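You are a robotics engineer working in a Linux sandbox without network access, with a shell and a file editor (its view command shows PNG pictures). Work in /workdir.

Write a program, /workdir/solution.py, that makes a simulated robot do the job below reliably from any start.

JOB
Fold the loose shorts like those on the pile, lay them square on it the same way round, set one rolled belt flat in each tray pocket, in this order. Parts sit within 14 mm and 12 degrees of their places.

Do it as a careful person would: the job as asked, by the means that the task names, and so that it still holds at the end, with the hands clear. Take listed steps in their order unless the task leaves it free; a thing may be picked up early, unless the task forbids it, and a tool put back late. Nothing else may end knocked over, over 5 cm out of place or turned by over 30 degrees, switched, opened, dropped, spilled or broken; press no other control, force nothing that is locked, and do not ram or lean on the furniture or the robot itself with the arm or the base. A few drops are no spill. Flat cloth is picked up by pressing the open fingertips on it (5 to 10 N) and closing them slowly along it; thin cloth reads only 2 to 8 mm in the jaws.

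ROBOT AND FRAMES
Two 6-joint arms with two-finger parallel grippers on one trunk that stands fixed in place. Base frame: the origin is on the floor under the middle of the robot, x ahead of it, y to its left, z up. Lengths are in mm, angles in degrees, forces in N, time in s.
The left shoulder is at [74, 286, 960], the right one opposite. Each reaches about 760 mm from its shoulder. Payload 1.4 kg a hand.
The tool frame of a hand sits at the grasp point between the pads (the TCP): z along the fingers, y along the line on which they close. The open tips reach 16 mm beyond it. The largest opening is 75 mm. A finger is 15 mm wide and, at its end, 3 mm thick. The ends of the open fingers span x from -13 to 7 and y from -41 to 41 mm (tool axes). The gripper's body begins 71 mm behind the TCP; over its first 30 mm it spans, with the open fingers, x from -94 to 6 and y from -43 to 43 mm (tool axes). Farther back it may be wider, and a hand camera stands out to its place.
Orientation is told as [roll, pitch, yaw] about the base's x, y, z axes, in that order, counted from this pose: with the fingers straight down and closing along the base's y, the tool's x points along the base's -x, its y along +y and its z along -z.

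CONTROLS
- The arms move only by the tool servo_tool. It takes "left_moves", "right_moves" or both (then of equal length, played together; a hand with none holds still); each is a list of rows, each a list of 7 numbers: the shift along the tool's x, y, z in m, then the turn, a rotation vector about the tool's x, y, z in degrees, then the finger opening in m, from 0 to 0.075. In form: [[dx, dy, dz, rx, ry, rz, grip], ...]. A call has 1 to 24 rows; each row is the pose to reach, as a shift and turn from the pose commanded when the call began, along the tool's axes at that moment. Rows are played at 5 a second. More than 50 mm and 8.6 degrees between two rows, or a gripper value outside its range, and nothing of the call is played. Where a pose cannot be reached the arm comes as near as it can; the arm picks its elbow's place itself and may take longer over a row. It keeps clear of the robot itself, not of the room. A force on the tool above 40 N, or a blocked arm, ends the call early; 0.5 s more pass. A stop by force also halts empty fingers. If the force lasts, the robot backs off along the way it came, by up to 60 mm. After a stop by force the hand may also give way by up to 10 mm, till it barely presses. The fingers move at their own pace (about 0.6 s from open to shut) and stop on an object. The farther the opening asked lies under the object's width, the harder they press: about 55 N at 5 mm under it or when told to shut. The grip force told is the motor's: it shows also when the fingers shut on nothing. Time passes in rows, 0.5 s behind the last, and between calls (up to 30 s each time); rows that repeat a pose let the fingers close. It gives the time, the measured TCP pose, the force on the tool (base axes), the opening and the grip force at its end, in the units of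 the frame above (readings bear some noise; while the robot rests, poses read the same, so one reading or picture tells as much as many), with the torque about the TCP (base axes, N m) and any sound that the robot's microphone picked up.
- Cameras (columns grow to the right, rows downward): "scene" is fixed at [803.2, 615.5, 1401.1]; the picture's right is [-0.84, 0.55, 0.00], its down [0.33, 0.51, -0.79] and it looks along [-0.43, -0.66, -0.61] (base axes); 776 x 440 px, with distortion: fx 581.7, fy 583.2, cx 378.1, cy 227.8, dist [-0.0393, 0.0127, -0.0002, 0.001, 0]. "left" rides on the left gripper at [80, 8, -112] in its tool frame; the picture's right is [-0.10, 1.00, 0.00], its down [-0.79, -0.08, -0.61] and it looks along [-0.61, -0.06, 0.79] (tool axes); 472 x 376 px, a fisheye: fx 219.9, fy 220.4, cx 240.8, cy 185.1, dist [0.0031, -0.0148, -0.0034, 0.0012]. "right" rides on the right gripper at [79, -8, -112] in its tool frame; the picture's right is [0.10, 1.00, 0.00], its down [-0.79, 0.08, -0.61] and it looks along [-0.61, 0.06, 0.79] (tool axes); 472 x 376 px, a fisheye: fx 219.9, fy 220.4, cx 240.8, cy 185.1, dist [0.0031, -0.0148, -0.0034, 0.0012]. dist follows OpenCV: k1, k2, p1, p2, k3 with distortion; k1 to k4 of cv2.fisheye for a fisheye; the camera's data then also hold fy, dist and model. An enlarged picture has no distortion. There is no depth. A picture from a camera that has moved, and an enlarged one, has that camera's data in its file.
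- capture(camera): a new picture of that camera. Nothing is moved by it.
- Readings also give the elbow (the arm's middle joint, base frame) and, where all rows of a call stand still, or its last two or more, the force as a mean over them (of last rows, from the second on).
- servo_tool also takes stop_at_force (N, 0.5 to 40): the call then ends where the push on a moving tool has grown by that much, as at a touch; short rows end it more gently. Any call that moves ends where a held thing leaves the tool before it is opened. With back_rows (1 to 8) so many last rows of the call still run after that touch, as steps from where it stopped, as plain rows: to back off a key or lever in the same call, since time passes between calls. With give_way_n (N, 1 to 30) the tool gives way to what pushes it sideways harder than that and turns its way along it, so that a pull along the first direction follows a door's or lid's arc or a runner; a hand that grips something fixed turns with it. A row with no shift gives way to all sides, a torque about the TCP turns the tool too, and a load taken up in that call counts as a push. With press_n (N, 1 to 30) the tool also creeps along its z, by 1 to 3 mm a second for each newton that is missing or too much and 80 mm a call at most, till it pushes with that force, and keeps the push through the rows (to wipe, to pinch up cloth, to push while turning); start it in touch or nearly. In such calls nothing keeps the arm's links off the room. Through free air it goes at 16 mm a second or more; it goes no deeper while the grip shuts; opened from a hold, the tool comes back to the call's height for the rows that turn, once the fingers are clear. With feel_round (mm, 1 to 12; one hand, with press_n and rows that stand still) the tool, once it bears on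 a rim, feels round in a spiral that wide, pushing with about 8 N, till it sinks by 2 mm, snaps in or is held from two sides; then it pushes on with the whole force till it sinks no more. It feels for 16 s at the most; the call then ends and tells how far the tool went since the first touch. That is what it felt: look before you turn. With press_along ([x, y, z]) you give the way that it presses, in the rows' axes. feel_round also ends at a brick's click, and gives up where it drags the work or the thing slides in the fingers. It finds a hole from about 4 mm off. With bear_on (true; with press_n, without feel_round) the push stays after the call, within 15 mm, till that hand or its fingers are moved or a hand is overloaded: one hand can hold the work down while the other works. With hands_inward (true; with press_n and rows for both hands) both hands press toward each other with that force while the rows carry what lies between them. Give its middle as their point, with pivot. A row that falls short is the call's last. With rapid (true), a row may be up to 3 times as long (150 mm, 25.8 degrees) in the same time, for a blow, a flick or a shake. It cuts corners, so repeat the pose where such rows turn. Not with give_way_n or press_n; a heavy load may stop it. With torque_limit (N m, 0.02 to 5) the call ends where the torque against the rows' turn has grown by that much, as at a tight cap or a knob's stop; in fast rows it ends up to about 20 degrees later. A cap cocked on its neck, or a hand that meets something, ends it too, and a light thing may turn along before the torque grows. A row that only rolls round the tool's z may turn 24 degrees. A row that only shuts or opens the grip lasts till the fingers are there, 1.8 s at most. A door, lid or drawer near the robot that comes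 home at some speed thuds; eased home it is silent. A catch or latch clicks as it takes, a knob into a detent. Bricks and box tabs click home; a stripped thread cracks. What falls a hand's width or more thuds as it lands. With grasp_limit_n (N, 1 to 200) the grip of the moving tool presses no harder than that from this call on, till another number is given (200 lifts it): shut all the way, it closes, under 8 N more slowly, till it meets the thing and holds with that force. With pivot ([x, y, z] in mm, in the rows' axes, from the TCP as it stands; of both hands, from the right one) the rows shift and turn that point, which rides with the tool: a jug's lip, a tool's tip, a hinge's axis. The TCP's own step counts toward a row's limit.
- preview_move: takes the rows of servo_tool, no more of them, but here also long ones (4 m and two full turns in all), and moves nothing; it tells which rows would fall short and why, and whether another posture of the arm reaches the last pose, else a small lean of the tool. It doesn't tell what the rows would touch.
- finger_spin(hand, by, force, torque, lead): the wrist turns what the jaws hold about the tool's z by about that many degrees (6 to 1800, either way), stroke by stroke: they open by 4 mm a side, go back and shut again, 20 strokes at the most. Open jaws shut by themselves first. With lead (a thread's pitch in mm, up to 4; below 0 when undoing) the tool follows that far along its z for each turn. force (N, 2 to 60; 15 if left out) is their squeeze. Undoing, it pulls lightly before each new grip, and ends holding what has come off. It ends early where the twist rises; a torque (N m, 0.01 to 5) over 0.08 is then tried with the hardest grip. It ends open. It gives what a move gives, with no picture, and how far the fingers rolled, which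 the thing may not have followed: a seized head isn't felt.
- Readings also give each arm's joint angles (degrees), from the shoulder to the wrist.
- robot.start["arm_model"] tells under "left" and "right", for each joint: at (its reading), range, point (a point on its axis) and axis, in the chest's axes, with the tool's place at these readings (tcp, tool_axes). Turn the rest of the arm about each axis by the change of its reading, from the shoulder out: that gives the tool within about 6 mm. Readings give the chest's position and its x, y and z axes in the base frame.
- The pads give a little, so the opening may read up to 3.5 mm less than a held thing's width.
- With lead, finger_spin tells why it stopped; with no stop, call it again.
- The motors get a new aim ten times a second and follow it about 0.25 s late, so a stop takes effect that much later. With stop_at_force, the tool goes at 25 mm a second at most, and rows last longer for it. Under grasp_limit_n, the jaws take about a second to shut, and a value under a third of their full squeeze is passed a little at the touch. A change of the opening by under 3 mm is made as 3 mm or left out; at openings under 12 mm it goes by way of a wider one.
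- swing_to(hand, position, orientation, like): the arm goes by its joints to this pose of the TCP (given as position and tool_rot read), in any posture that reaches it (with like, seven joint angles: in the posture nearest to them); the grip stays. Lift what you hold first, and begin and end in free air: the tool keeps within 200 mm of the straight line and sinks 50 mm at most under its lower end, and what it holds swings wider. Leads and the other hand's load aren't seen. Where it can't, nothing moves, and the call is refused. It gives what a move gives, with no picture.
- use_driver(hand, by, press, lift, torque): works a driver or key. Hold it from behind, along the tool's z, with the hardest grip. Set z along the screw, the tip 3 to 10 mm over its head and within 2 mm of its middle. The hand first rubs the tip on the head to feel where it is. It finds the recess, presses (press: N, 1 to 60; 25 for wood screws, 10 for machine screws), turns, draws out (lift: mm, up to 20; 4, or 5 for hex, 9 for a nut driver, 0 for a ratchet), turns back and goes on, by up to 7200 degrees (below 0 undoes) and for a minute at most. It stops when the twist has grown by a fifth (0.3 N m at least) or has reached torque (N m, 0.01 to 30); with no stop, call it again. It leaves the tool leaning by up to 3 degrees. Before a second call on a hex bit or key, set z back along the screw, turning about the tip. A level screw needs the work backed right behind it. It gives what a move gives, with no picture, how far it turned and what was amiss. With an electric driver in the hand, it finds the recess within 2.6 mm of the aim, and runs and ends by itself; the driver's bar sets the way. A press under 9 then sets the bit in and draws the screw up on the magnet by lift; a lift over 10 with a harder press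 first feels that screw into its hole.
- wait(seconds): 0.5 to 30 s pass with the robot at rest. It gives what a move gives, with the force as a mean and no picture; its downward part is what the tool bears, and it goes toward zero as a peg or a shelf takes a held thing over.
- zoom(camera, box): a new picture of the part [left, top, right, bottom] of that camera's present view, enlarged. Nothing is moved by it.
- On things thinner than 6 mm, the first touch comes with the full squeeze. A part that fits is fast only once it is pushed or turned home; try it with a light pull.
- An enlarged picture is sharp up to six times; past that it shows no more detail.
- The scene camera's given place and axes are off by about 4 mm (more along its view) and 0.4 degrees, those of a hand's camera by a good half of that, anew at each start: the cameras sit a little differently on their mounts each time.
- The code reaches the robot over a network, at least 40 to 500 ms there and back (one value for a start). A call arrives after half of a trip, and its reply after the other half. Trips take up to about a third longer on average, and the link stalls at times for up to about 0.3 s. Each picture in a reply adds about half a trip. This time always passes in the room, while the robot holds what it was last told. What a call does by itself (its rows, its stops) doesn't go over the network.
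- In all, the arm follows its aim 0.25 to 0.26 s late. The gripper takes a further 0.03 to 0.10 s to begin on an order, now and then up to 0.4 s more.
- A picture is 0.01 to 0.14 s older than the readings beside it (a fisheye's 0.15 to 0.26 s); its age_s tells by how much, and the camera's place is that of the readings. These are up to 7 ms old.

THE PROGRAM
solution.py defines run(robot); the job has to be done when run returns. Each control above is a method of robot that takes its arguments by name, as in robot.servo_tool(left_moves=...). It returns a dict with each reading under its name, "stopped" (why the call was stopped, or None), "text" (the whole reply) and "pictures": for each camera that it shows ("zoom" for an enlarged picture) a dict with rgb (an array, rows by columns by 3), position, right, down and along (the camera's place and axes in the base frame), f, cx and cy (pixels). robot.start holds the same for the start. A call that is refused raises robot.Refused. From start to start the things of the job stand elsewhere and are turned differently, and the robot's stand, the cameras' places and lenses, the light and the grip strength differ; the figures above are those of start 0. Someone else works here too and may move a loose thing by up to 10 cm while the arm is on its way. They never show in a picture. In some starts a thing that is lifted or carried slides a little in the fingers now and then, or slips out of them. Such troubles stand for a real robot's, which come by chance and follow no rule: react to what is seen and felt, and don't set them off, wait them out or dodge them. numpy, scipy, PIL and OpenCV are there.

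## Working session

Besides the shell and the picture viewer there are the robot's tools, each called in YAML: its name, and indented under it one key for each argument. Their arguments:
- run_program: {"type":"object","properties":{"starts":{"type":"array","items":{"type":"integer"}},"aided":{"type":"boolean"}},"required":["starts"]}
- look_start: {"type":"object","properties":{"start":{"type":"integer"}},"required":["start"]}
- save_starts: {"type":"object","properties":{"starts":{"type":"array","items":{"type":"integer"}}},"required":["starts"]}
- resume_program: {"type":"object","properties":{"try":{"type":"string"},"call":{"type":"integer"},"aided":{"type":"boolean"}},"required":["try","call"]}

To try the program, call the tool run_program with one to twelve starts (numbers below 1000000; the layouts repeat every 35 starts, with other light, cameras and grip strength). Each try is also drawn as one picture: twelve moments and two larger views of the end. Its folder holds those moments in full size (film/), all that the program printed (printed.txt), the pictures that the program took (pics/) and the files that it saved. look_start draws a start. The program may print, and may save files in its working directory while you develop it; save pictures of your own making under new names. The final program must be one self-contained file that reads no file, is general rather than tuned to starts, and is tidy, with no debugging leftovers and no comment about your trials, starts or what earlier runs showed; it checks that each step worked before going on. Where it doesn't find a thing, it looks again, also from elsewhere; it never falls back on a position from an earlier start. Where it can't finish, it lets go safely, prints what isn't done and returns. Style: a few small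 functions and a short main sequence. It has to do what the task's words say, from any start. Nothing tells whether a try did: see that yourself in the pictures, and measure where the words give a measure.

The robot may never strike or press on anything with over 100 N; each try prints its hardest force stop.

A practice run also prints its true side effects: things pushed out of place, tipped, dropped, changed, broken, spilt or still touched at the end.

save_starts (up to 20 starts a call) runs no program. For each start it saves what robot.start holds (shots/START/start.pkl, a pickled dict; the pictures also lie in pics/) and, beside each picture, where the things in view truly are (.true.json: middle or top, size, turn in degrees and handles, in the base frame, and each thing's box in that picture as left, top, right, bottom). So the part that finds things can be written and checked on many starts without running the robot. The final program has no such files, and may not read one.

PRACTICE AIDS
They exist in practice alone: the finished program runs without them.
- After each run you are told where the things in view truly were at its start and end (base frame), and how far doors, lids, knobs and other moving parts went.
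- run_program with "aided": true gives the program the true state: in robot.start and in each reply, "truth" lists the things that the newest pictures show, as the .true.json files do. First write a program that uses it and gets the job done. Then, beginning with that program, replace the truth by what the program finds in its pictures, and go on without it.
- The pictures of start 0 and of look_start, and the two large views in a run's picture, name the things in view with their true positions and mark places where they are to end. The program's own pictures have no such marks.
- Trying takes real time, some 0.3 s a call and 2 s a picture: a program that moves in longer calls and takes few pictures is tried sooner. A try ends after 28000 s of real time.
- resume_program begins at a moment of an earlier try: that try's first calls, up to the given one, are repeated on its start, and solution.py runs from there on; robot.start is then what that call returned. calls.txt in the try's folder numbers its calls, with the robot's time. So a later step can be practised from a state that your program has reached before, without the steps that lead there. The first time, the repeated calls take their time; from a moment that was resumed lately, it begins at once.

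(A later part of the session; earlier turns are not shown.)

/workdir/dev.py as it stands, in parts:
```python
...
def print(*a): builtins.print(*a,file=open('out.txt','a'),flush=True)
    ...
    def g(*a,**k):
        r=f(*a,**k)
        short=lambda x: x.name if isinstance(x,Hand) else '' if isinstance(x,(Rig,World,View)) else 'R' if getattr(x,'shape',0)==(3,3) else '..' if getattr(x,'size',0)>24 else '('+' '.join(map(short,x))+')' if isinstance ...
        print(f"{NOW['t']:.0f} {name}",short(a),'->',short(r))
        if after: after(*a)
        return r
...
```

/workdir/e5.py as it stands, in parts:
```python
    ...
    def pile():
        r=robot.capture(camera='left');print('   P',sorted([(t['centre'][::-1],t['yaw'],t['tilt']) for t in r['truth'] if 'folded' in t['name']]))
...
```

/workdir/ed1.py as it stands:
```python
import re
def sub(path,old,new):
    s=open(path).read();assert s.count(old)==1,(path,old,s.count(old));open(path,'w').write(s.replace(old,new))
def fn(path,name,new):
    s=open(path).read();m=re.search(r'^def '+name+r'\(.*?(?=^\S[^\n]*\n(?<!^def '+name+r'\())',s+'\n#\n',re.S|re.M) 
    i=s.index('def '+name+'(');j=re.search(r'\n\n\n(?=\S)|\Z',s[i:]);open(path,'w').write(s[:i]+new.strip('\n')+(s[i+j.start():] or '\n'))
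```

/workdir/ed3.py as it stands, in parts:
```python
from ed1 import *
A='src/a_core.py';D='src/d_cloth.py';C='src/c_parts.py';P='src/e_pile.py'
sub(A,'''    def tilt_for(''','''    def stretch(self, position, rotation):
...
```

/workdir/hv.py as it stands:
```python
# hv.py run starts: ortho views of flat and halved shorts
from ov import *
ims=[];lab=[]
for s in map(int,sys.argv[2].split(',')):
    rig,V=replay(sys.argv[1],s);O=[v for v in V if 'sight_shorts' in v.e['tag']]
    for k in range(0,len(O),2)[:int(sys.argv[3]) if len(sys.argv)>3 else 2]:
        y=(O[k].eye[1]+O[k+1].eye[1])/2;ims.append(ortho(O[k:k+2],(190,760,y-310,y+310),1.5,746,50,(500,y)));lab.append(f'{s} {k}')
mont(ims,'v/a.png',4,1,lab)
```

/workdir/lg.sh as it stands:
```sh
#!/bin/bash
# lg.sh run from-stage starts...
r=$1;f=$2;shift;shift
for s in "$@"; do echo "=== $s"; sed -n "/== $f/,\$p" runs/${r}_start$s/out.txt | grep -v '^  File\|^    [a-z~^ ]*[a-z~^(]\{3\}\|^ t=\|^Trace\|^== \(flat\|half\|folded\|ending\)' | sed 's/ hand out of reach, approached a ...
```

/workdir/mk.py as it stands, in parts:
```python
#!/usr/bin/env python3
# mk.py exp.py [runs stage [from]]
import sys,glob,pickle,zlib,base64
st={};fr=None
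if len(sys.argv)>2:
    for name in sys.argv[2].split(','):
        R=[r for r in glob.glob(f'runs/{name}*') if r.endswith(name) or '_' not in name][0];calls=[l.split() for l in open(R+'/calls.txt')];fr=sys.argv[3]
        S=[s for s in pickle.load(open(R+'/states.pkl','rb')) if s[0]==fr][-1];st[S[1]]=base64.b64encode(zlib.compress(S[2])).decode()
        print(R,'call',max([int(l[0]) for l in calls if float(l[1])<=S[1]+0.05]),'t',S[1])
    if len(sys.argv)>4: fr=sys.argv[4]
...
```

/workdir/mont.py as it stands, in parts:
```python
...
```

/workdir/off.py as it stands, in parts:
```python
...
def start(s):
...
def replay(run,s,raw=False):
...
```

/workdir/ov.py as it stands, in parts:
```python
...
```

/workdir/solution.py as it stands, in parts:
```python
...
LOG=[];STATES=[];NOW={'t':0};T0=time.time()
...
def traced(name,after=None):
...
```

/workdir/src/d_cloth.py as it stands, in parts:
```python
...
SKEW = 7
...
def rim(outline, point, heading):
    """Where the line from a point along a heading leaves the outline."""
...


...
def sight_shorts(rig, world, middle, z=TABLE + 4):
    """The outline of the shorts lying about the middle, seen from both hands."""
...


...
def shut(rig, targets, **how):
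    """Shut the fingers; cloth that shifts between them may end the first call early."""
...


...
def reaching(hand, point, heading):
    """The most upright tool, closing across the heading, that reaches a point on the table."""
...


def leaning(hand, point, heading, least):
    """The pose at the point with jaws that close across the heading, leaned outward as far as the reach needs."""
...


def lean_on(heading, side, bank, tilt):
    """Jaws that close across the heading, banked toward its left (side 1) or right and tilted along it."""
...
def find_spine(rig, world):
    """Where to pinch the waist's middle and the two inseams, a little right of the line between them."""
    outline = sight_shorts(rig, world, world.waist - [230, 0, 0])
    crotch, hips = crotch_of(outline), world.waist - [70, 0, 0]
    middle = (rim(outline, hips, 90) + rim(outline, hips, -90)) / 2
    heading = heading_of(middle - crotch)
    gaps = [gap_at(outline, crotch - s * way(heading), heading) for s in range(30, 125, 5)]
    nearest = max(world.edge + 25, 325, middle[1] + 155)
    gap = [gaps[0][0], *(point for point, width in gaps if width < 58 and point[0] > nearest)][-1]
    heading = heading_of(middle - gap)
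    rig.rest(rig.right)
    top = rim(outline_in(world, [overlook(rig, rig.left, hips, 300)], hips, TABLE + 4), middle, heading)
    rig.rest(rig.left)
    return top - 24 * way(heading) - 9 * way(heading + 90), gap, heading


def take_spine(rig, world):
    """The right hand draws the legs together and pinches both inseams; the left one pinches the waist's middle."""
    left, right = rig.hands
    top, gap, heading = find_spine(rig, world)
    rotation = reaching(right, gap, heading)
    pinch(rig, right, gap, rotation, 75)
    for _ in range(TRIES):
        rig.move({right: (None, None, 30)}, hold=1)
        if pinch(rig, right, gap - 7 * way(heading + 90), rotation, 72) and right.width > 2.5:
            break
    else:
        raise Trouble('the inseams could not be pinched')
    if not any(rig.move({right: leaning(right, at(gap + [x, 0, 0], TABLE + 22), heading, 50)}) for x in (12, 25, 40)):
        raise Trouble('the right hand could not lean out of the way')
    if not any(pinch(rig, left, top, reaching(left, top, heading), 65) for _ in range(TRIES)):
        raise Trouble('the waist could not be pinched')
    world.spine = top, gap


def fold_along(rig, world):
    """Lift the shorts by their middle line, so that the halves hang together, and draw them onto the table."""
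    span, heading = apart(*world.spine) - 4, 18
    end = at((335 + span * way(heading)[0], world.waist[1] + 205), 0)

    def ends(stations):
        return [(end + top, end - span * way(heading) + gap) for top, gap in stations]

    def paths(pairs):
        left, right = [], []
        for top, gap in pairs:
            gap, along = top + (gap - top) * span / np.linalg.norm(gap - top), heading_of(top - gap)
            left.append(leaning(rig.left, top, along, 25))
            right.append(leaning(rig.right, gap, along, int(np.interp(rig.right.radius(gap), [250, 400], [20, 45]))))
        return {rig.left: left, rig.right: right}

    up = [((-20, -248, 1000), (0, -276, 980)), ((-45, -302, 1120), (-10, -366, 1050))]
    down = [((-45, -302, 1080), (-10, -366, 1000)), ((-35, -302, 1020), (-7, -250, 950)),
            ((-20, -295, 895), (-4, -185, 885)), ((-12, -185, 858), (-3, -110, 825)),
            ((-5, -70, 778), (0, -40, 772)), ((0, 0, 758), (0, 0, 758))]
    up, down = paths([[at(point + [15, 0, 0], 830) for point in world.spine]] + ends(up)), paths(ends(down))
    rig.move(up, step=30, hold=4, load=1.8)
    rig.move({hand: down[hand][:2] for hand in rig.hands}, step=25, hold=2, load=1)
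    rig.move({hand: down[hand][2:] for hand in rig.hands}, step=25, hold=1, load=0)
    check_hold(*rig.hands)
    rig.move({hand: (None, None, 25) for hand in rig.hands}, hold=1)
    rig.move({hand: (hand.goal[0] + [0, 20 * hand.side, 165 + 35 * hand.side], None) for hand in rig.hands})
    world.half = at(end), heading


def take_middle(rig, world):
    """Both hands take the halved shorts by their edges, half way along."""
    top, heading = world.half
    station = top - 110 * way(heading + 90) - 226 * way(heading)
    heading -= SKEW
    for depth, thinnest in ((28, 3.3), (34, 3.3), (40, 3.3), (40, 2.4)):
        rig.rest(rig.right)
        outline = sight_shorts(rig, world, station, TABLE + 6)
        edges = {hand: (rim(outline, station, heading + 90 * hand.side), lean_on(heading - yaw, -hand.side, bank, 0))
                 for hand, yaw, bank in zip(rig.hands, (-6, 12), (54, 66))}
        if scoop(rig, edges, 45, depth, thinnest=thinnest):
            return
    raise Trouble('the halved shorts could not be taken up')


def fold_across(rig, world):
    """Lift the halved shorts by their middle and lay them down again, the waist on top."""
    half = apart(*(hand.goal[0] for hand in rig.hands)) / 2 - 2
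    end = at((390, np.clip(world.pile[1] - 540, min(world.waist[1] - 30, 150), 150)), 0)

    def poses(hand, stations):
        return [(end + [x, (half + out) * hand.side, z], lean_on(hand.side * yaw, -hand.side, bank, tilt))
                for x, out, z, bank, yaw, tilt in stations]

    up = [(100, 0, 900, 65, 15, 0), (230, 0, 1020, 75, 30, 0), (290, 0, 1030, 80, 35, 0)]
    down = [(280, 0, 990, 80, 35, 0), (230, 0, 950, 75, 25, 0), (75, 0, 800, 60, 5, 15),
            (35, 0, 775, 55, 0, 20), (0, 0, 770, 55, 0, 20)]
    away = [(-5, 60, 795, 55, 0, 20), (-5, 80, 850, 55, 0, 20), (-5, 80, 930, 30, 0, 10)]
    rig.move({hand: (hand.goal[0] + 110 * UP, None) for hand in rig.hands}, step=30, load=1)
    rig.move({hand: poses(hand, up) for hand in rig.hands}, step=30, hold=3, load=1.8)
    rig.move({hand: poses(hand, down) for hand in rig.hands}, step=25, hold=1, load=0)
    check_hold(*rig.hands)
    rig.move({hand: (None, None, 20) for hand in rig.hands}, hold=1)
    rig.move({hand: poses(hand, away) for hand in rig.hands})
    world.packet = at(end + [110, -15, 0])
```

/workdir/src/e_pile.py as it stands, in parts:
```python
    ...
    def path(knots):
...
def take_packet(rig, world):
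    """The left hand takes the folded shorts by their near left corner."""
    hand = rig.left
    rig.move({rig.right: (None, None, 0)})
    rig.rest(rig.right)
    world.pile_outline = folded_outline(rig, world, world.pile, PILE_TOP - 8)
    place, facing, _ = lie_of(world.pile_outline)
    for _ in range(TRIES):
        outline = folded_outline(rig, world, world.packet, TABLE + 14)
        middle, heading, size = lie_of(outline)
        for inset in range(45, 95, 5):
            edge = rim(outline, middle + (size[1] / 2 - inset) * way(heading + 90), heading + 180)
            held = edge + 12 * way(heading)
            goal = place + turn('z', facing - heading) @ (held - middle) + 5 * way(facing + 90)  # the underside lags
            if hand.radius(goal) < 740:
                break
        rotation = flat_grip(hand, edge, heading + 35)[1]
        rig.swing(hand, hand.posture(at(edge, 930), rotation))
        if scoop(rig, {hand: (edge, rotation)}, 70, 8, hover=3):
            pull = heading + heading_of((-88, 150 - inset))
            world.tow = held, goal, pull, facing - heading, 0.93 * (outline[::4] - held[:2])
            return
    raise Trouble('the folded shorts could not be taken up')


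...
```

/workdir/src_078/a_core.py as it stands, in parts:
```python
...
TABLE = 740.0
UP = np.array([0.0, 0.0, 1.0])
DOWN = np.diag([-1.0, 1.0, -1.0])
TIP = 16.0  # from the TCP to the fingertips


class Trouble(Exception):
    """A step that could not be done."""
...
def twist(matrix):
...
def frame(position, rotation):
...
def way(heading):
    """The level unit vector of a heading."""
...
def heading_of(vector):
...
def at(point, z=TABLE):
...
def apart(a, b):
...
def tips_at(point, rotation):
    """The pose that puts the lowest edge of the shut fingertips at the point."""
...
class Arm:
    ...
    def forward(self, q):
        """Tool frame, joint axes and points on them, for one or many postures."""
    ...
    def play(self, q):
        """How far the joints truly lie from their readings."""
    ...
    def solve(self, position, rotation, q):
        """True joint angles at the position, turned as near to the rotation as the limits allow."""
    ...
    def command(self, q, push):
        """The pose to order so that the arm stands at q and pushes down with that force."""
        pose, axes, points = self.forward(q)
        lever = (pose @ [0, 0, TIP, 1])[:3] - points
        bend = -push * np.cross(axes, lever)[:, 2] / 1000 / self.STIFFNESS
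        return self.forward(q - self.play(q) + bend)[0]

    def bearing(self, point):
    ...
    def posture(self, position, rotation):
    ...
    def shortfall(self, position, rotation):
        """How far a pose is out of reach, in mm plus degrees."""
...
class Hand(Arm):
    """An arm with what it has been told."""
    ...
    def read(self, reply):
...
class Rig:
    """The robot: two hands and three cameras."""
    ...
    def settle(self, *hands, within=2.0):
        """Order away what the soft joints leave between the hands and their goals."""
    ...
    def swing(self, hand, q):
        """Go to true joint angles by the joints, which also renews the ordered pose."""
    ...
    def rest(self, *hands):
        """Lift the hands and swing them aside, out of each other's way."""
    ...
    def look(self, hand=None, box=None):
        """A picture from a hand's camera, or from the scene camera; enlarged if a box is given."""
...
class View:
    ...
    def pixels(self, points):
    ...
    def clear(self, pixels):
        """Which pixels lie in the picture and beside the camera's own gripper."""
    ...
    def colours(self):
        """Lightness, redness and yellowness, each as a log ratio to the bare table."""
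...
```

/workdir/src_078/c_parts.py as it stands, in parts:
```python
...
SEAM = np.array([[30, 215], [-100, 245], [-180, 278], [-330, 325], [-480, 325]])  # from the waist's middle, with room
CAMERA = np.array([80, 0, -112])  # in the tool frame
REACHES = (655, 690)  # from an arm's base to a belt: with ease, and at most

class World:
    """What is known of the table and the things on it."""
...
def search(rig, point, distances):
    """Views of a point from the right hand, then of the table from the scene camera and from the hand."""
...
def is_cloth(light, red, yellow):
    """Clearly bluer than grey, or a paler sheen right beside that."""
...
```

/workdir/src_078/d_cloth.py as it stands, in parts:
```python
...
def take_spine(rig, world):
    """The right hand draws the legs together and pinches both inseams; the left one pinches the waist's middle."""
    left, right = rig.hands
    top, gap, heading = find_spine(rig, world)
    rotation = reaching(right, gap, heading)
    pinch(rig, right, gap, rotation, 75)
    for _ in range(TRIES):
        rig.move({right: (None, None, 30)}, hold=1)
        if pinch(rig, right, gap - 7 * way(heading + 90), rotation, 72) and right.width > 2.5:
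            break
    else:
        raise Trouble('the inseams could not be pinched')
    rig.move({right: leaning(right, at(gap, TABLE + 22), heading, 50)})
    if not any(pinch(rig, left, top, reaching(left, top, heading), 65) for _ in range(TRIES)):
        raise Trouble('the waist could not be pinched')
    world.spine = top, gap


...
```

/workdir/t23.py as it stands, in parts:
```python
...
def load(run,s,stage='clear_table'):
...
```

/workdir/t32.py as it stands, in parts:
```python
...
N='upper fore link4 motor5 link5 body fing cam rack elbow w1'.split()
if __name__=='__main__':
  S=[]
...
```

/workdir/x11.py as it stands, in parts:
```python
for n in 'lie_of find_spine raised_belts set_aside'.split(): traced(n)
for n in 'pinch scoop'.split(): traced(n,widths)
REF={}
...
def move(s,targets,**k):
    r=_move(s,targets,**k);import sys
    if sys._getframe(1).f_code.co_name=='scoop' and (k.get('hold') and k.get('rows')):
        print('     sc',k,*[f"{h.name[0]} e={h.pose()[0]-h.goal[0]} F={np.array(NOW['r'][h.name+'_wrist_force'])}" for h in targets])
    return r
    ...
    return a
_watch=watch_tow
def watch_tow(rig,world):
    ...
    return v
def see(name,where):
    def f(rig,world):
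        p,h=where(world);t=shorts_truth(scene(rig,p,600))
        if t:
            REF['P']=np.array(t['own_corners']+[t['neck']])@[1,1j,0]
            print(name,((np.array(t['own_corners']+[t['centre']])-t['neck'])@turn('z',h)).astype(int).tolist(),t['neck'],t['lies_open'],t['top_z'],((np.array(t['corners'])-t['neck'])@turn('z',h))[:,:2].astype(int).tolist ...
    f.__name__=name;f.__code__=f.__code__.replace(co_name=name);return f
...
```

View /workdir/v/a.png

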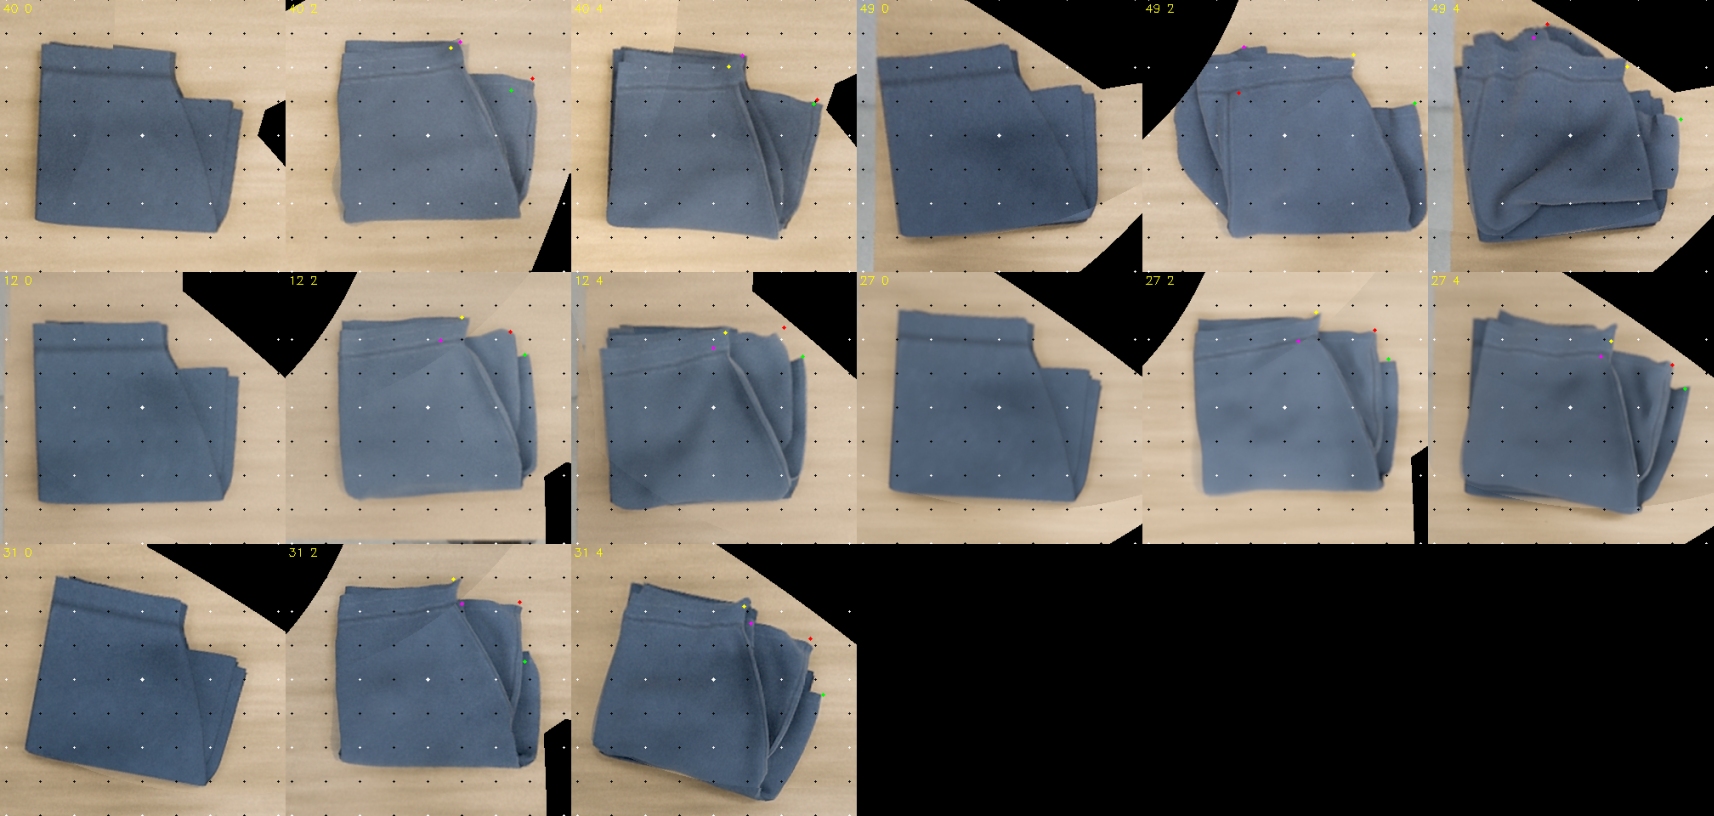

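```bash
cd /workdir && grep "^==" runs/086_start27/out.txt | awk '{printf "%s %s/%s; ",$2,$4,$6}'; echo; ./lg.sh 086 take_spine 49 | head -20; ./lg.sh 086 take_middle 27 | head -12; grep -n "left the tool" -B2 -A3 runs/086_start49/calls.txt | head -30; sed -n '/^4[4-6][0-9] /p' runs/086_start49/calls.txt | head -3; awk '$2>440 && $2<466' runs/086_start49/calls.txt | cut -c1-200; ls runs/086_start49 runs/086_start49/film;  python3 hv.py 086 49,39,27 3
```

```text
survey 0/1; find_cloth 74.9/134; clear_table 104.2/160; hang_up 260.6/349; draw_out 292.1/535; catch_corner 299.5/586; lay_out 321.1/807; flat 338.2/976; take_spine 339.3/979; fold_along 413.0/1343; half 428.1/1501; take_middle 430.4/1507; fold_across 477.4/1907; folded 490.4/2289; take_packet 491.5/2294; tow 525.2/2447; leave_packet 560.5/3376; fill_tray 579.7/3466; end 755.0/3735; 
=== 49
== take_spine t 341.8 real 973
358 find_spine ( ) -> ([700.4 190.2] [354.2 182. ] 2.9)
379 pinch ( right [354.2 182. ] R 75) -> False w 0.0 0.6
393 pinch ( right [354.5 175. ] R 72) -> True w 0.0 3.4
408 pinch ( left [700.4 190.2] R 65) -> True w 7.3 3.4
== fold_along t 408.0 real 1303
half [[-484, -209, -18], [-475, -220, 2], [-12, -172, 1], [-35, -142, -19], [-237, -99, -12]] [686.0, 416.0, 760.0] 0.48 776.0 [[0, 0], [-444, 40], [-486, -222], [-12, -172]]
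== take_middle t 425.5 real 1399
     sc {rows: 5, hold: 1, push: 1} l e=[1.4 2.1 0.5] F=[-2.7 -3.1  2.7] r e=[-1.7 -0.7  0.8] F=[-2.  -0.3  2.5]
     sc {rows: 8, hold: 1} l e=[2.7 4.7 0.3] F=[-5.3 -2.4  2.6] r e=[ 0.5 -1.8  1.7] F=[-4.6 -3.8  1.9]
448 scoop ( {left:([451.8 373.2] R) right:([502.5 112.5] R)} 45 28) -> True w 4.8 7.6
== fold_across t 448.2 real 1517
folded [[-53, -8, -44], [-67, -266, -31], [4, -176, -41], [15, -15, -40], [-115, -75, -28]] [626.0, 277.0, 785.0] 0.35 793.0 [[-11, 53], [-256, 0], [-236, -280], [-68, -269]]
== take_packet t 462.8 real 1824
475 lie_of (..) -> ([410.5 938.1] 6.7 [276.3 315.2])
485 lie_of (..) -> ([496.8 178.8] 13.6 [317.5 355.3])
     sc {rows: 5, hold: 1, push: 0} l e=[ 0.5 -1.3 -0.8] F=[-1.1  0.6 -1. ]
     sc {rows: 8, hold: 1} l e=[-0.9  0.8 -1.8] F=[-1.3  0.2  1.4]
498 scoop ( {left:([367.1 237.6] R)} 70 8) -> True w 3.9 0.0
=== 27
== take_middle t 430.4 real 1507
     sc {rows: 5, hold: 1, push: 1} l e=[-1.5 -0.6 -1.3] F=[-7.1 -4.1  4.3] r e=[ 0.1 -0.2 -1.1] F=[-4.3 -2.5  2.7]
     sc {rows: 8, hold: 1} l e=[ 0.9  5.9 -1.1] F=[5.1 7.2 0.2] r e=[ 2.8 -3.4 -0.5] F=[-10.2  -4.1   2.3]
     sc {rows: 3, hold: 1} l e=[-0.9  1.3 -2.9] F=[ 1.7  2.6 -1.3] r e=[-0.2 -1.6 -5.7] F=[ 3.3  1.6 -3.2]
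456 scoop ( {left:([476.3 334.8] R) right:([528.   68.8] R)} 45 28) -> False w 44.8 44.8
     sc {rows: 5, hold: 1, push: 1} l e=[ 0.9 -0.  -1.1] F=[ 4.4  3.1 -0.8] r e=[ 0.5 -1.5 -0.6] F=[0.7 0.6 1.2]
     sc {rows: 8, hold: 1} l e=[ 1.9  4.5 -1.4] F=[-1.2  0.5  2.2] r e=[ 3.  -3.5  1.8] F=[-10.8  -4.9   2.8]
477 scoop ( {left:([479.3 319.5] R) right:([527.2  73. ] R)} 45 34) -> True w 4.8 4.5
== fold_across t 477.4 real 1907
folded [[-19, -261, 1], [-62, -282, -10], [7, -175, 13], [-35, -149, -8], [-133, -129, 1]] [611.0, 293.0, 752.0] 0.3 784.0 [[0, 0], [-251, -15], [-247, -271], [-21, -266]]
== take_packet t 491.5 real 2294
440 628.0 s servo_tool
441 629.1 s servo_tool
442 630.5 s servo_tool
300 440.7 s servo_tool
301 442.5 s servo_tool
302 445.0 s servo_tool
303 446.9 s servo_tool
304 448.2 s servo_tool
305 449.6 s servo_tool
306 453.6 s servo_tool
307 458.1 s servo_tool
308 459.3 s servo_tool
309 461.6 s servo_tool
310 462.8 s wait
311 462.9 s zoom
312 464.1 s servo_tool
313 464.9 s servo_tool
runs/086_start49:
calls.txt
film
film.png
log.pkl
out.txt
pics
printed.txt
solution.py
states.pkl

runs/086_start49/film:
00_0s.png
01_23s.png
02_56s.png
03_101s.png
04_144s.png
05_203s.png
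06_253s.png
07_349s.png
08_483s.png
09_594s.png
10_694s.png
11_747s.png
```

View /workdir/v/a.png

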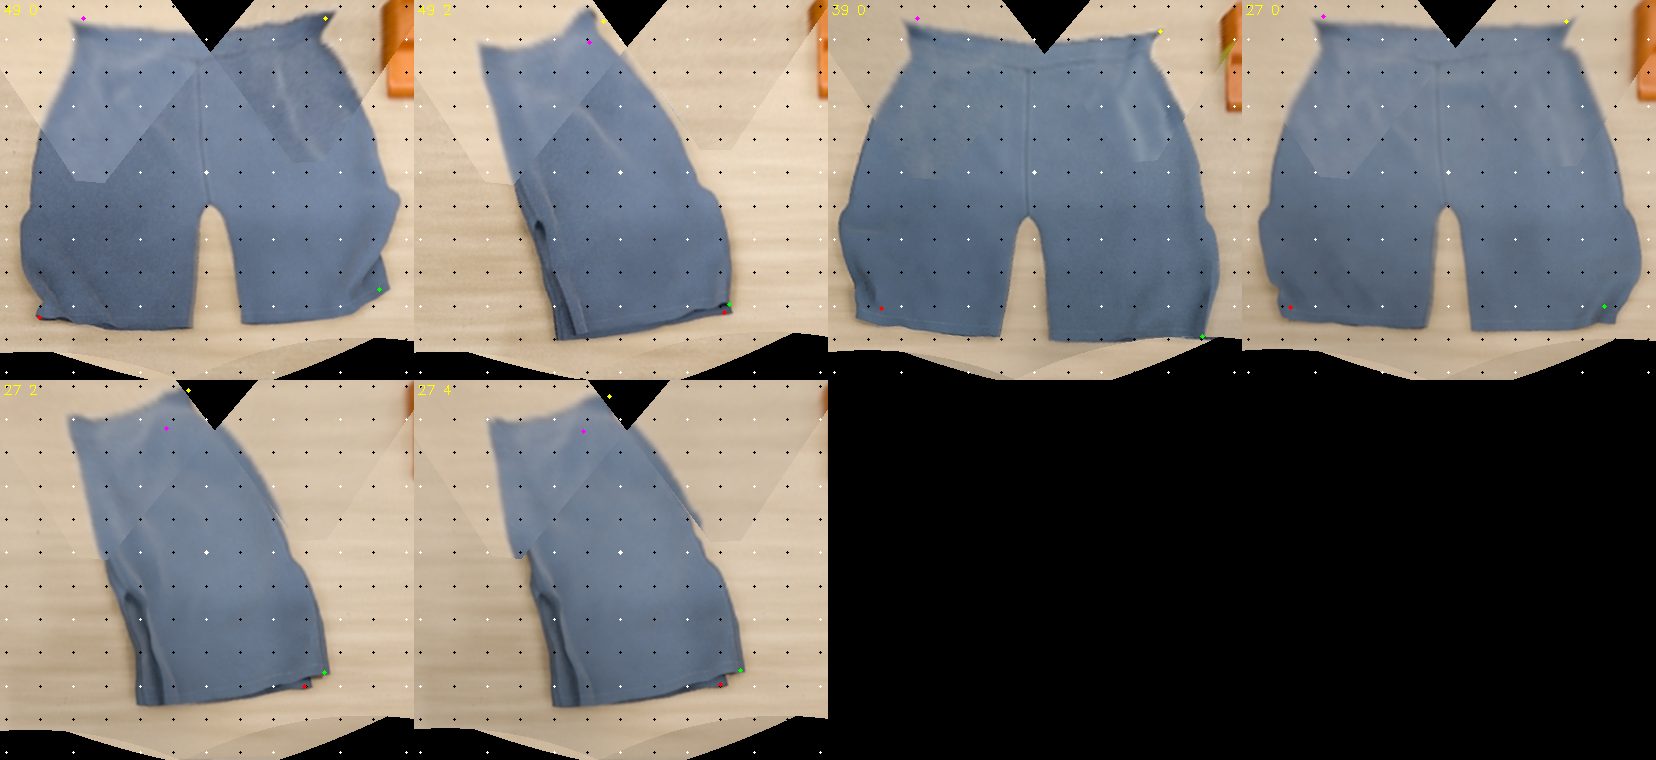

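```bash
cd /workdir && cat > t56.py <<'EOF'
from off import *
import re
for run,s in [('085',5),('085',0),('085',2),('085',18),('085',14),('085',4),('086',39),('086',49),('086',27),('086',31),('086',12)]:
    rig,V=replay(run,s);h=rig.right;h.errors=V[-1].e['cal'][1];t=open(f'runs/{run}_start{s}/out.txt').read()
    m=re.search(r'find_spine.*\[ *(\S+) +(\S+) +740. *\] (\S+)\)',t);g=at((float(m[1]),float(m[2])));hd=float(m[3])
    R=reaching(h,g,hd);o=[]
    for pose,push in ((tips_at(g,R),7),(leaning(h,at(g,762),hd,50),0)):
        q=h.posture(*pose);C=h.command(q,push);o.append(((pose[0]+pose[1]@CAMERA).astype(int).tolist(),(C@[80,-8,-112,1])[:3].astype(int).tolist(),q.astype(int).tolist()))
    print(s,g[:2],'tilt %.0f'%np.degrees(np.arccos(-R[2,2])),o,'BODY' if 'body' in t else '')
rig,V=start(0);h=rig.right
for y in (120,150,180,200,215):
    print(y,[(x,int(np.degrees(np.arccos(-(R:=reaching(h,at((x,y)),0))[2,2]))),int((tips_at(at((x,y)),R)[0]+R@CAMERA)[0]),int(h.shortfall(*tips_at(at((x,y)),R)))) for x in (325,340,355,370,385)])
EOF
python3 t56.py
```

```text
5 [325. -13.] tilt 6 [([232, -15, 859], [235, -26, 844], [44, 45, 94, 35, 94, 42]), ([192, -72, 803], [201, -75, 795], [39, 29, 146, -46, 84, 40])] 
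0 [325. 114.] tilt 6 [([232, 111, 859], [227, 95, 839], [55, 63, 57, 55, 94, 54]), ([200, 43, 811], [201, 34, 807], [52, 38, 125, -34, 86, 52])] 
2 [326.8 124. ] tilt 6 [([233, 122, 859], [230, 113, 836], [55, 68, 47, 59, 94, 54]), ([202, 52, 811], [205, 53, 808], [52, 40, 121, -31, 85, 53])] 
18 [326. 129.] tilt 6 [([233, 129, 859], [234, 114, 841], [55, 71, 42, 62, 94, 55]), ([202, 58, 813], [209, 54, 809], [51, 41, 119, -31, 85, 54])] 
14 [342. 198.] tilt 36 [([202, 197, 798], [192, 172, 774], [67, 77, 33, 52, 122, 62]), ([220, 124, 814], [225, 124, 805], [56, 50, 99, -20, 86, 57])] 
4 [325.9 174. ] tilt 14 [([217, 174, 845], [189, 193, 827], [64, 74, 34, 65, 102, 64]), ([204, 100, 815], [182, 129, 836], [60, 42, 114, -26, 89, 60])] BODY
39 [336. 183.] tilt 22 [([213, 184, 829], [183, 204, 813], [66, 73, 36, 61, 110, 66]), ([214, 111, 815], [191, 139, 837], [60, 43, 110, -24, 89, 60])] BODY
49 [354.2 182. ] tilt 28 [([223, 175, 816], [215, 152, 792], [63, 76, 33, 54, 114, 56]), ([231, 108, 811], [236, 106, 801], [54, 49, 101, -20, 86, 53])] 
27 [332. 154.] tilt 12 [([227, 151, 849], [227, 135, 831], [58, 74, 37, 61, 100, 56]), ([209, 81, 812], [215, 73, 811], [53, 44, 114, -28, 85, 54])] 
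31 [326.7 170. ] tilt 18 [([211, 171, 837], [205, 154, 815], [61, 75, 33, 62, 105, 61]), ([205, 97, 815], [208, 96, 810], [55, 46, 110, -25, 85, 57])] 
12 [327. 124.] tilt 6 [([234, 124, 859], [239, 105, 839], [54, 70, 45, 60, 94, 54]), ([202, 54, 813], [212, 44, 803], [51, 41, 120, -32, 85, 53])] 
120 [(325, 6, 232, 0), (340, 6, 247, 0), (355, 6, 262, 0), (370, 8, 272, 0), (385, 12, 280, 0)]
150 [(325, 8, 227, 0), (340, 12, 235, 0), (355, 14, 246, 0), (370, 17, 254, 0), (385, 21, 262, 0)]
180 [(325, 20, 206, 0), (340, 23, 214, 0), (355, 25, 226, 0), (370, 29, 236, 0), (385, 31, 249, 0)]
200 [(325, 29, 191, 0), (340, 34, 202, 0), (355, 36, 215, 0), (370, 37, 228, 0), (385, 42, 239, 0)]
215 [(325, 39, 181, 0), (340, 42, 194, 0), (355, 43, 208, 0), (370, 45, 222, 0), (385, 45, 237, 0)]
```

```bash
cd /workdir && cat > t57.py <<'EOF'
# dry run of the blind moves with a start's calibration: least ordered camera x below z=900, per stage
from off import *
import off
def mock(run,s):
    rig,V=replay(run,s);rig.left.errors,rig.right.errors=V[-1].e['cal'][:2];rec=[]
    def call(control,**a):
        for h in rig.hands:
            if h.name+'_moves' in a: h.width=4
        return {'stopped':None}
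    rig.call=call
    def rows(h,path):
        q=h.q
        for p,r,g,push in path:
            q=h.solve(p,r,q);C=h.command(q,push);P=h.forward(q)[0];rec.append((h.name,(C@[80,8*h.side,-112,1])[:3],np.linalg.norm(P[:3,3]+h.errors[12:]-p)+np.linalg.norm(twist(r@P[:3,:3].T))));h.goal,h.grip,h.push=(p,r),g,push
        h.q=q;return []
    off.Hand.rows=rows
    return rig,rec
def put(h,pose): h.goal=pose;h.q=h.posture(*pose);h.push=h.load=0;h.grip=0
def rep(rec):
    o=[]
    for n in ('left','right'):
        R=[r for r in rec if r[0]==n];low=[r[1] for r in R if r[1][2]<900];o.append((min(low,key=lambda c:c[0]).astype(int).tolist() if low else None,int(max(r[2] for r in R))))
    rec.clear();return o
if __name__=='__main__':
  for run,s in [('086',39),('085',4),('085',14),('085',0)]:
    rig,rec=mock(run,s)
    for y in (0,120,160,200):
        w=World();w.waist=at((690+.075*y,y));w.pile=at((480,y+600));gap=at((max(325,y+180),y+10));top=at((w.waist[0]-10,y+5));w.spine=top,gap
        put(rig.right,leaning(rig.right,at(gap+[12,0,0],762),0,50));put(rig.left,tips_at(top,reaching(rig.left,top,0)))
        fold_along(rig,w);a=rep(rec)
        put(rig.left,(np.array([465,y+150,770.]),lean_on(17,-1,54,0)));put(rig.right,(np.array([510,y-60,770.]),lean_on(-1,1,66,0)))
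        fold_across(rig,w);print(s,y,a,rep(rec))
EOF
python3 t57.py
```

```text
39 0 [([513, 57, 897], 8), ([167, -49, 895], 0)] [([268, 312, 890], 0), ([256, -157, 842], 0)]
39 120 [([532, 195, 891], 10), ([168, 57, 896], 0)] [([267, 403, 889], 0), ([253, -61, 849], 0)]
39 160 [([520, 232, 889], 8), ([173, 109, 891], 0)] [([267, 403, 889], 0), ([253, -61, 849], 0)]
39 200 [([495, 286, 891], 8), ([174, 160, 895], 0)] [([267, 403, 889], 0), ([253, -61, 849], 0)]
4 0 [([513, 57, 897], 8), ([167, -49, 894], 0)] [([267, 311, 891], 0), ([256, -178, 895], 0)]
4 120 [([532, 195, 890], 10), ([168, 57, 896], 0)] [([267, 402, 890], 0), ([253, -71, 875], 0)]
4 160 [([520, 232, 889], 9), ([170, 99, 899], 0)] [([267, 402, 890], 0), ([253, -71, 875], 0)]
4 200 [([495, 286, 891], 8), ([174, 160, 895], 0)] [([267, 402, 890], 0), ([253, -71, 875], 0)]
14 0 [([515, -11, 884], 7), ([186, -91, 891], 0)] [([279, 314, 892], 0), ([273, -188, 881], 0)]
14 120 [([531, 177, 898], 9), ([187, 0, 895], 0)] [([280, 382, 838], 0), ([273, -97, 881], 0)]
14 160 [([518, 214, 897], 8), ([190, 42, 898], 0)] [([280, 382, 838], 0), ([273, -97, 881], 0)]
14 200 [([498, 280, 898], 7), ([196, 107, 888], 0)] [([280, 382, 838], 0), ([273, -97, 881], 0)]
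0 0 [([511, 57, 899], 7), ([182, -95, 895], 0)] [([264, 313, 884], 0), ([269, -198, 885], 0)]
0 120 [([528, 197, 891], 9), ([186, 7, 888], 0)] [([263, 406, 884], 0), ([268, -108, 886], 0)]
0 160 [([525, 250, 889], 7), ([189, 49, 891], 0)] [([263, 406, 884], 0), ([268, -108, 886], 0)]
0 200 [([492, 288, 891], 7), ([192, 100, 894], 0)] [([263, 406, 884], 0), ([268, -108, 886], 0)]
```

```bash
cd /workdir && cat > x14.py <<'EOF'
import re
def run(robot):
    rig=Rig(robot);rig.move({h:(None,None,0) for h in rig.hands});rig.rest(*rig.hands);h=rig.right
    for y in (-20,130,230):
      for lean in (50,25):
        rig.swing(h,h.posture(*leaning(h,at((420,y),960),0,lean)));out=[]
        for z in (790,820,850,870,890,910):
            R=leaning(h,at((330,y),780),0,lean)[1];inv=np.linalg.inv(h.ordered);rows=[]
            for x in [300]+list(range(230,110,-6)):
                s=inv@frame(np.array([x,y-60,z])-R@CAMERA,R);rows.append([*(s[:3,3]/1000).tolist(),*twist(s[:3,:3]).tolist(),0])
            t=robot.preview_move(right_moves=rows)['text'];m=re.search(r'row (\d+): ([^;]*); short by ([\d.]+)',t)
            out.append((z,230-6*(int(m[1])-2)+float(m[3]),m[2][-12:]) if m else (z,None))
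        print(y-60,lean,out)
EOF
./mk.py x14.py
```

```text
(no output)
```

run_program:
  starts: [0]
  aided: true

```text
start 0: the program ran to its end; ended at 22 s after 46 calls; force stops 0; side effects: none; picture: runs/087_start0/film.png
truly, at the start (base frame, mm): blue work shorts middle [502.0, 260.0, 773.0], its own corners (two of the hem, then the upper outer ends) [[454.0, 252.0, 741.0], [507.0, 150.0, 741.0], [611.0, 182.0, 747.0], [585.0, 304.0, 742.0]], the middle of its top edge [557.0, 205.0, 741.0], 18% lying open; orange tray middle [664.0, -195.0, 751.0], turned 157.0 degrees; rolled belt middle [431.0, -27.0, 758.0], turned 160.0 degrees; rolled belt middle [360.0, -319.0, 758.0], turned 90.0 degrees; rolled belt middle [483.0, -180.0, 758.0], turned -83.0 degrees; rolled belt middle [498.0, -279.0, 758.0], turned -80.0 degrees; clip body middle [370.0, -410.0, 759.0], turned -86.0 degrees; looped wire rope middle [380.0, -715.0, 759.0], turned -90.0 degrees; clip body middle [455.0, -414.0, 759.0], turned -97.0 degrees; rope rest middle [380.0, -700.0, 747.0], turned -90.0 degrees; clip body middle [540.0, -418.0, 759.0], turned -81.0 degrees
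truly, at the end (base frame, mm): blue work shorts middle [502.0, 260.0, 773.0], its own corners (two of the hem, then the upper outer ends) [[454.0, 252.0, 741.0], [507.0, 150.0, 741.0], [611.0, 182.0, 747.0], [585.0, 304.0, 742.0]], the middle of its top edge [557.0, 205.0, 741.0], 18% lying open; orange tray middle [664.0, -195.0, 751.0], turned 157.0 degrees; rolled belt middle [431.0, -27.0, 758.0], turned 160.0 degrees; rolled belt middle [360.0, -319.0, 758.0], turned 90.0 degrees; rolled belt middle [483.0, -180.0, 758.0], turned -83.0 degrees; rolled belt middle [498.0, -279.0, 758.0], turned -80.0 degrees; folded work shorts middle [502.0, 572.0, 764.0], turned -95.0 degrees; folded work shorts middle [493.0, 566.0, 748.0], turned -97.0 degrees
```

```bash
cd /workdir && cat runs/087*/out.txt
```

```text
-80 50 [(790, 185.0, "robot's body"), (820, 188.0, "robot's body"), (850, 188.0, "robot's body"), (870, 183.0, "robot's body"), (890, None), (910, None)]
-80 25 [(790, 188.0, "robot's body"), (820, 188.0, "robot's body"), (850, 188.0, "robot's body"), (870, 167.0, "robot's body"), (890, None), (910, None)]
70 50 [(790, 184.0, "robot's body"), (820, 188.0, "robot's body"), (850, 188.0, "robot's body"), (870, 182.0, "robot's body"), (890, None), (910, None)]
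70 25 [(790, 188.0, "robot's body"), (820, 188.0, "robot's body"), (850, 188.0, "robot's body"), (870, 167.0, "robot's body"), (890, None), (910, None)]
170 50 [(790, 185.0, "robot's body"), (820, 188.0, "robot's body"), (850, 188.0, "robot's body"), (870, 182.0, "robot's body"), (890, None), (910, None)]
170 25 [(790, 187.0, "robot's body"), (820, 188.0, "robot's body"), (850, 188.0, "robot's body"), (870, 168.0, "robot's body"), (890, 246.0, 'is stretched'), (910, 261.0, 'is stretched')]
```

```bash
cd /workdir && cat > /tmp/e.py <<'EOF'
import sys; sys.path.insert(0,'/workdir')
from ed1 import *
A='src/a_core.py';C='src/c_parts.py';E='src/e_pile.py';D='src/d_cloth.py'
sub(C,"CAMERA = np.array([80, 0, -112])  # in the tool frame\n","")
sub(A,"TIP = 16.0  # from the TCP to the fingertips\n","TIP = 16.0  # from the TCP to the fingertips\nCAMERA = np.array([80, 0, -112])  # in the tool frame\n")
sub(A,'''"""The pose to order so that the arm stands at q and pushes down with that force."""''','''"""The pose to order so that the arm stands at q and pushes down with that force, clear of its stand."""''')
sub(A,"""        return self.forward(q - self.play(q) + bend)[0]
""","""        pose = self.forward(q - self.play(q) + bend)[0]
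        x, _, z, _ = pose @ [*CAMERA, 1]
        pose[0, 3] += max(0, min(194 - x, 3 * (895 - z)))
        return pose
""")
sub(D,"""    if not any(rig.move({right: leaning(right, at(gap + [x, 0, 0], TABLE + 22), heading, 50)}) for x in (12, 25, 40)):
        raise Trouble('the right hand could not lean out of the way')
""","""    rig.move({right: leaning(right, at(gap, TABLE + 22), heading, 50)})
""")
sub(D,"[[at(point + [15, 0, 0], 830) for point in world.spine]]","[[at(point, 830) for point in world.spine]]")
sub(D,"middle[1] + 155)","middle[1] + 165)")
fn(D,'scoop','''
def edge_poses(edges, inside, height, opening):
    """Targets with each hand's lower fingertip so far inside its edge, given as (point, rotation), and so high."""
    targets = {}
    for hand, (point, rotation) in edges.items():
        down = -np.sign(rotation[2, 1]) * rotation[:, 1]
        inward = -at(down, 0) / np.hypot(*down[:2])
        tip = TIP * rotation[:, 2] + (opening / 2 + 2) * down - 4 * abs(rotation[2, 0]) * UP
        targets[hand] = point + height * UP + inside * inward - tip, rotation, opening
    return targets


def scoop(rig, edges, opening, depth):
    """Feel for the table, slide the lower fingers under the edges and grip. Tells whether all hands hold cloth."""
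    def poses(inside, height, width=opening):
        return edge_poses(edges, inside, height, width)

    if not (rig.move(poses(-22, 90), load=0) and rig.move(poses(-22, 25), hold=1)):
        return False
    rig.settle(*edges)
    rig.move(poses(-22, -3), rows=5, hold=1, push=3)
    for hand, (point, _) in edges.items():
        hand.trim[2] += np.clip(hand.pose()[0][2] - hand.goal[0][2] - 3 + point[2] - TABLE, -4, 3)
    rig.move(poses(-22, 0), rows=2)
    for height in (0, 3, 6):  # a fingertip that sticks on the table comes free higher up
        slid = rig.move(poses(depth, height), rows=3 if height else 8, hold=1)
        if slid and all(apart(hand.goal[0], hand.pose()[0]) < 12 for hand in edges):
            break
    shut(rig, poses(depth, 3, 0), rows=4, hold=2)
    rig.move(poses(depth - 10, 20, 0), rows=3)
    return all(2.4 < hand.width < 20 for hand in edges)


def withdraw(rig, edges, opening):
    """Lay the edges down again and take the fingers out from under them."""
    rig.move(edge_poses(edges, 15, 12, 0))
    rig.move(edge_poses(edges, 15, 8, opening), rows=3, hold=1)
    rig.move(edge_poses(edges, -35, 15, opening), rows=4)
    rig.move(edge_poses(edges, -35, 130, opening))


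def left_behind(rig, hand, edge):
    """Lift an edge and look under it. Tells whether a layer has stayed on the table."""
    rig.move(edge_poses({hand: edge}, 50, 75, 0), step=25, hold=1)
    view = rig.look(hand)
    inward = way(heading_of(edge[1][:, 2]))
    patch = [at(edge[0]) + a * inward - b * edge[1][:, 0] for a in range(40, 66, 5) for b in range(0, 26, 5)]
    u, v = view.pixels(patch).astype(int).T
    return is_cloth(*view.colours())[v, u].mean() > 0.5
''')
fn(D,'take_middle','''
def take_middle(rig, world):
    """Both hands take the halved shorts by their edges, half way along."""
    top, heading = world.half
    station = top - 110 * way(heading + 90) - 226 * way(heading)
    heading -= SKEW
    for depth in (28, 34, 40, 40):
        rig.rest(rig.right)
        outline = sight_shorts(rig, world, station, TABLE + 6)
        edges = {hand: (rim(outline, station, heading + 90 * hand.side) + hover * UP,
                        lean_on(heading - yaw, -hand.side, bank, 0))
                 for hand, hover, yaw, bank in zip(rig.hands, (2, -1), (-6, 12), (54, 66))}
        if scoop(rig, edges, 45, depth) and not left_behind(rig, rig.right, edges[rig.right]):
            return
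        withdraw(rig, edges, 45)
    raise Trouble('the halved shorts could not be taken up')
''')
sub(D,"""    half = apart(*(hand.goal[0] for hand in rig.hands)) / 2 - 2
""","""    half = world.breadth / 2 - 20
""")
sub(D,"""edges[rig.right]):
            return
""","""edges[rig.right]):
            world.breadth = apart(*(point for point, _ in edges.values())) + 56 - 2 * depth
            return
""")
sub(E,"""        if scoop(rig, {hand: (edge, rotation)}, 70, 8, hover=3):""","""        edges = {hand: (edge + 3 * UP, rotation)}
        if scoop(rig, edges, 70, 8):""")
sub(E,"""            return
    raise Trouble('the folded shorts could not be taken up')""","""            return
        withdraw(rig, edges, 70)
    raise Trouble('the folded shorts could not be taken up')""")
EOF
python3 /tmp/e.py; grep -n "trim" src/*.py; python3 - <<'EOF'
import sys;sys.path.insert(0,'/workdir')
from off import *
rig,V=start(0)
E={rig.left:(at((470,299)),lean_on(17,-1,54,0)),rig.right:(at((523,29)),lean_on(-1,1,66,0))}
P=edge_poses(E,18,20,0);print([p[0] for p in P.values()],apart(*[p[0] for p in P.values()])/2-2,apart(*[e[0] for e in E.values()])/2)
print(edge_poses(E,50,75,0)[rig.right])
EOF
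```

```text
src/a_core.py:181:        self.trim, self.load, self.grip = np.zeros(3), 0.0, 75.0
src/a_core.py:197:        self.goal, self.push, self.trim = self.pose(), 0.0, np.zeros(3)
src/a_core.py:204:            q = self.solve(position + self.trim, rotation, q)
src/a_core.py:275:                hand.trim = np.clip(hand.trim + 0.8 * miss, -40, 40)
src/c_parts.py:205:    hand.trim = np.zeros(3)
src/d_cloth.py:146:    hand.trim = np.zeros(3)
src/d_cloth.py:190:        hand.trim[2] += np.clip(hand.pose()[0][2] - hand.goal[0][2] - 3 + point[2] - TABLE, -4, 3)
src/e_pile.py:155:    hand.trim = np.zeros(3)
[array([471.82, 293.04, 771.02]), array([523.07,  33.2 , 768.33])] 130.42550986578914 137.57634244302324
(array([523.63,  65.19, 823.33]), array([[-1.  ,  0.01,  0.02],
       [ 0.02,  0.41,  0.91],
       [ 0.  ,  0.91, -0.41]]), 0)
```

```bash
cd /workdir && cat > /tmp/e.py <<'EOF'
import sys; sys.path.insert(0,'/workdir')
from ed1 import *
D='src/d_cloth.py'
sub(D,"""    rig.move(poses(depth - 10, 20, 0), rows=3)
    return all""","""    rig.move(poses(depth - 10, 20, 0), rows=3)
    for hand in edges:
        hand.trim = np.zeros(3)
    return all""")
sub(D,"world.breadth = apart(*(point for point, _ in edges.values())) + 56 - 2 * depth","world.breadth = apart(*(point for point, _ in edges.values())) + 42 - 2 * depth")
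sub(D,"""    half = world.breadth / 2 - 20
""","")
sub(D,"(half + out) * hand.side","(world.breadth / 2 + out) * hand.side")
sub(D,"rig.move({hand: (hand.goal[0] + 110 * UP, None) for hand in rig.hands}, step=30, load=1)","rig.move({hand: (at(hand.goal[0], 880), None) for hand in rig.hands}, step=30, load=1)")
s=open('x11.py').read()
i=s.index('_watch=watch_tow');j=s.index('def see(name')
s=s[:i]+'''FORCE={'n':0,'on':False}
_scoop,_left=scoop,left_behind
def scoop(rig,edges,opening,depth):
    if len(edges)==2:
        FORCE['n']+=1
        if FORCE['on'] and FORCE['n']==2: edges={h:(p+(6*UP if h.side<0 else 0),r) for h,(p,r) in edges.items()}
    return _scoop(rig,edges,opening,depth)
def left_behind(rig,hand,edge):
    r=_left(rig,hand,edge);pickle.dump(edge,open(f'edge{len(LOG)-1}.pkl','wb'));print('left_behind',r,hand.width)
    return r or (FORCE['on'] and FORCE['n']<3)
_middle=take_middle
def take_middle(rig,world):
    FORCE['on']=world.pile[1]<FORCE_BELOW;_middle(rig,world)
FORCE_BELOW=800
'''+s[j:]
s=s.replace("for n in 'pinch scoop'.split(): traced(n,widths)","for n in 'pinch scoop'.split(): traced(n,widths)")
s=s.replace("F={np.array(NOW['r'][h.name+'_wrist_force'])}","F={np.array(NOW['r'][h.name+'_wrist_force'])} T={h.trim[2]:.1f}")
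open('x11.py','w').write(s)
EOF
python3 /tmp/e.py; ./mk.py x11.py; python3 -m pyflakes solution.py 2>/dev/null | head; python3 t57.py | head -4; python3 - <<'EOF'
import json,glob
for s in range(35):
    T=[t for f in glob.glob(f'/workdir/shots/{s}/pics/*.true.json') for t in (lambda d:d if isinstance(d,list) else d.get('things',d))(json.load(open(f)))]
    print(s,[t['centre'][:2] for t in T if 'own_corners' in t][:1],end='; ')
EOF
```

```text
0 [[502.0, 260.0]]; 1 [[444.0, 148.0]]; 2 [[331.0, 276.0]]; 3 [[500.0, 282.0]]; 4 [[482.0, 461.0]]; 5 [[489.0, 44.0]]; 6 [[404.0, 463.0]]; 7 [[488.0, 158.0]]; 8 [[517.0, 260.0]]; 9 [[383.0, 352.0]]; 10 [[437.0, 167.0]]; 11 [[479.0, 314.0]]; 12 [[535.0, 284.0]]; 13 [[450.0, 246.0]]; 14 [[492.0, 488.0]]; 15 [[442.0, 362.0]]; 16 [[350.0, 335.0]]; 17 [[416.0, 258.0]]; 18 [[365.0, 428.0]]; 19 [[412.0, 277.0]]; 20 [[395.0, 304.0]]; 21 [[585.0, 247.0]]; 22 [[482.0, 320.0]]; 23 [[461.0, 229.0]]; 24 [[399.0, 269.0]]; 25 [[535.0, 323.0]]; 26 [[386.0, 301.0]]; 27 [[439.0, 445.0]]; 28 [[367.0, 330.0]]; 29 [[398.0, 303.0]]; 30 [[477.0, 528.0]]; 31 [[517.0, 449.0]]; 32 [[541.0, 312.0]]; 33 [[452.0, 312.0]]; 34 [[348.0, 417.0]]; Traceback (most recent call last):
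  File "/workdir/t57.py", line 32, in <module>
    fold_across(rig,w);print(s,y,a,rep(rec))
    ~~~~~~~~~~~^^^^^^^
  File "<string>", line 1375, in fold_across
  File "<string>", line 1367, in poses
AttributeError: 'World' object has no attribute 'breadth'
```

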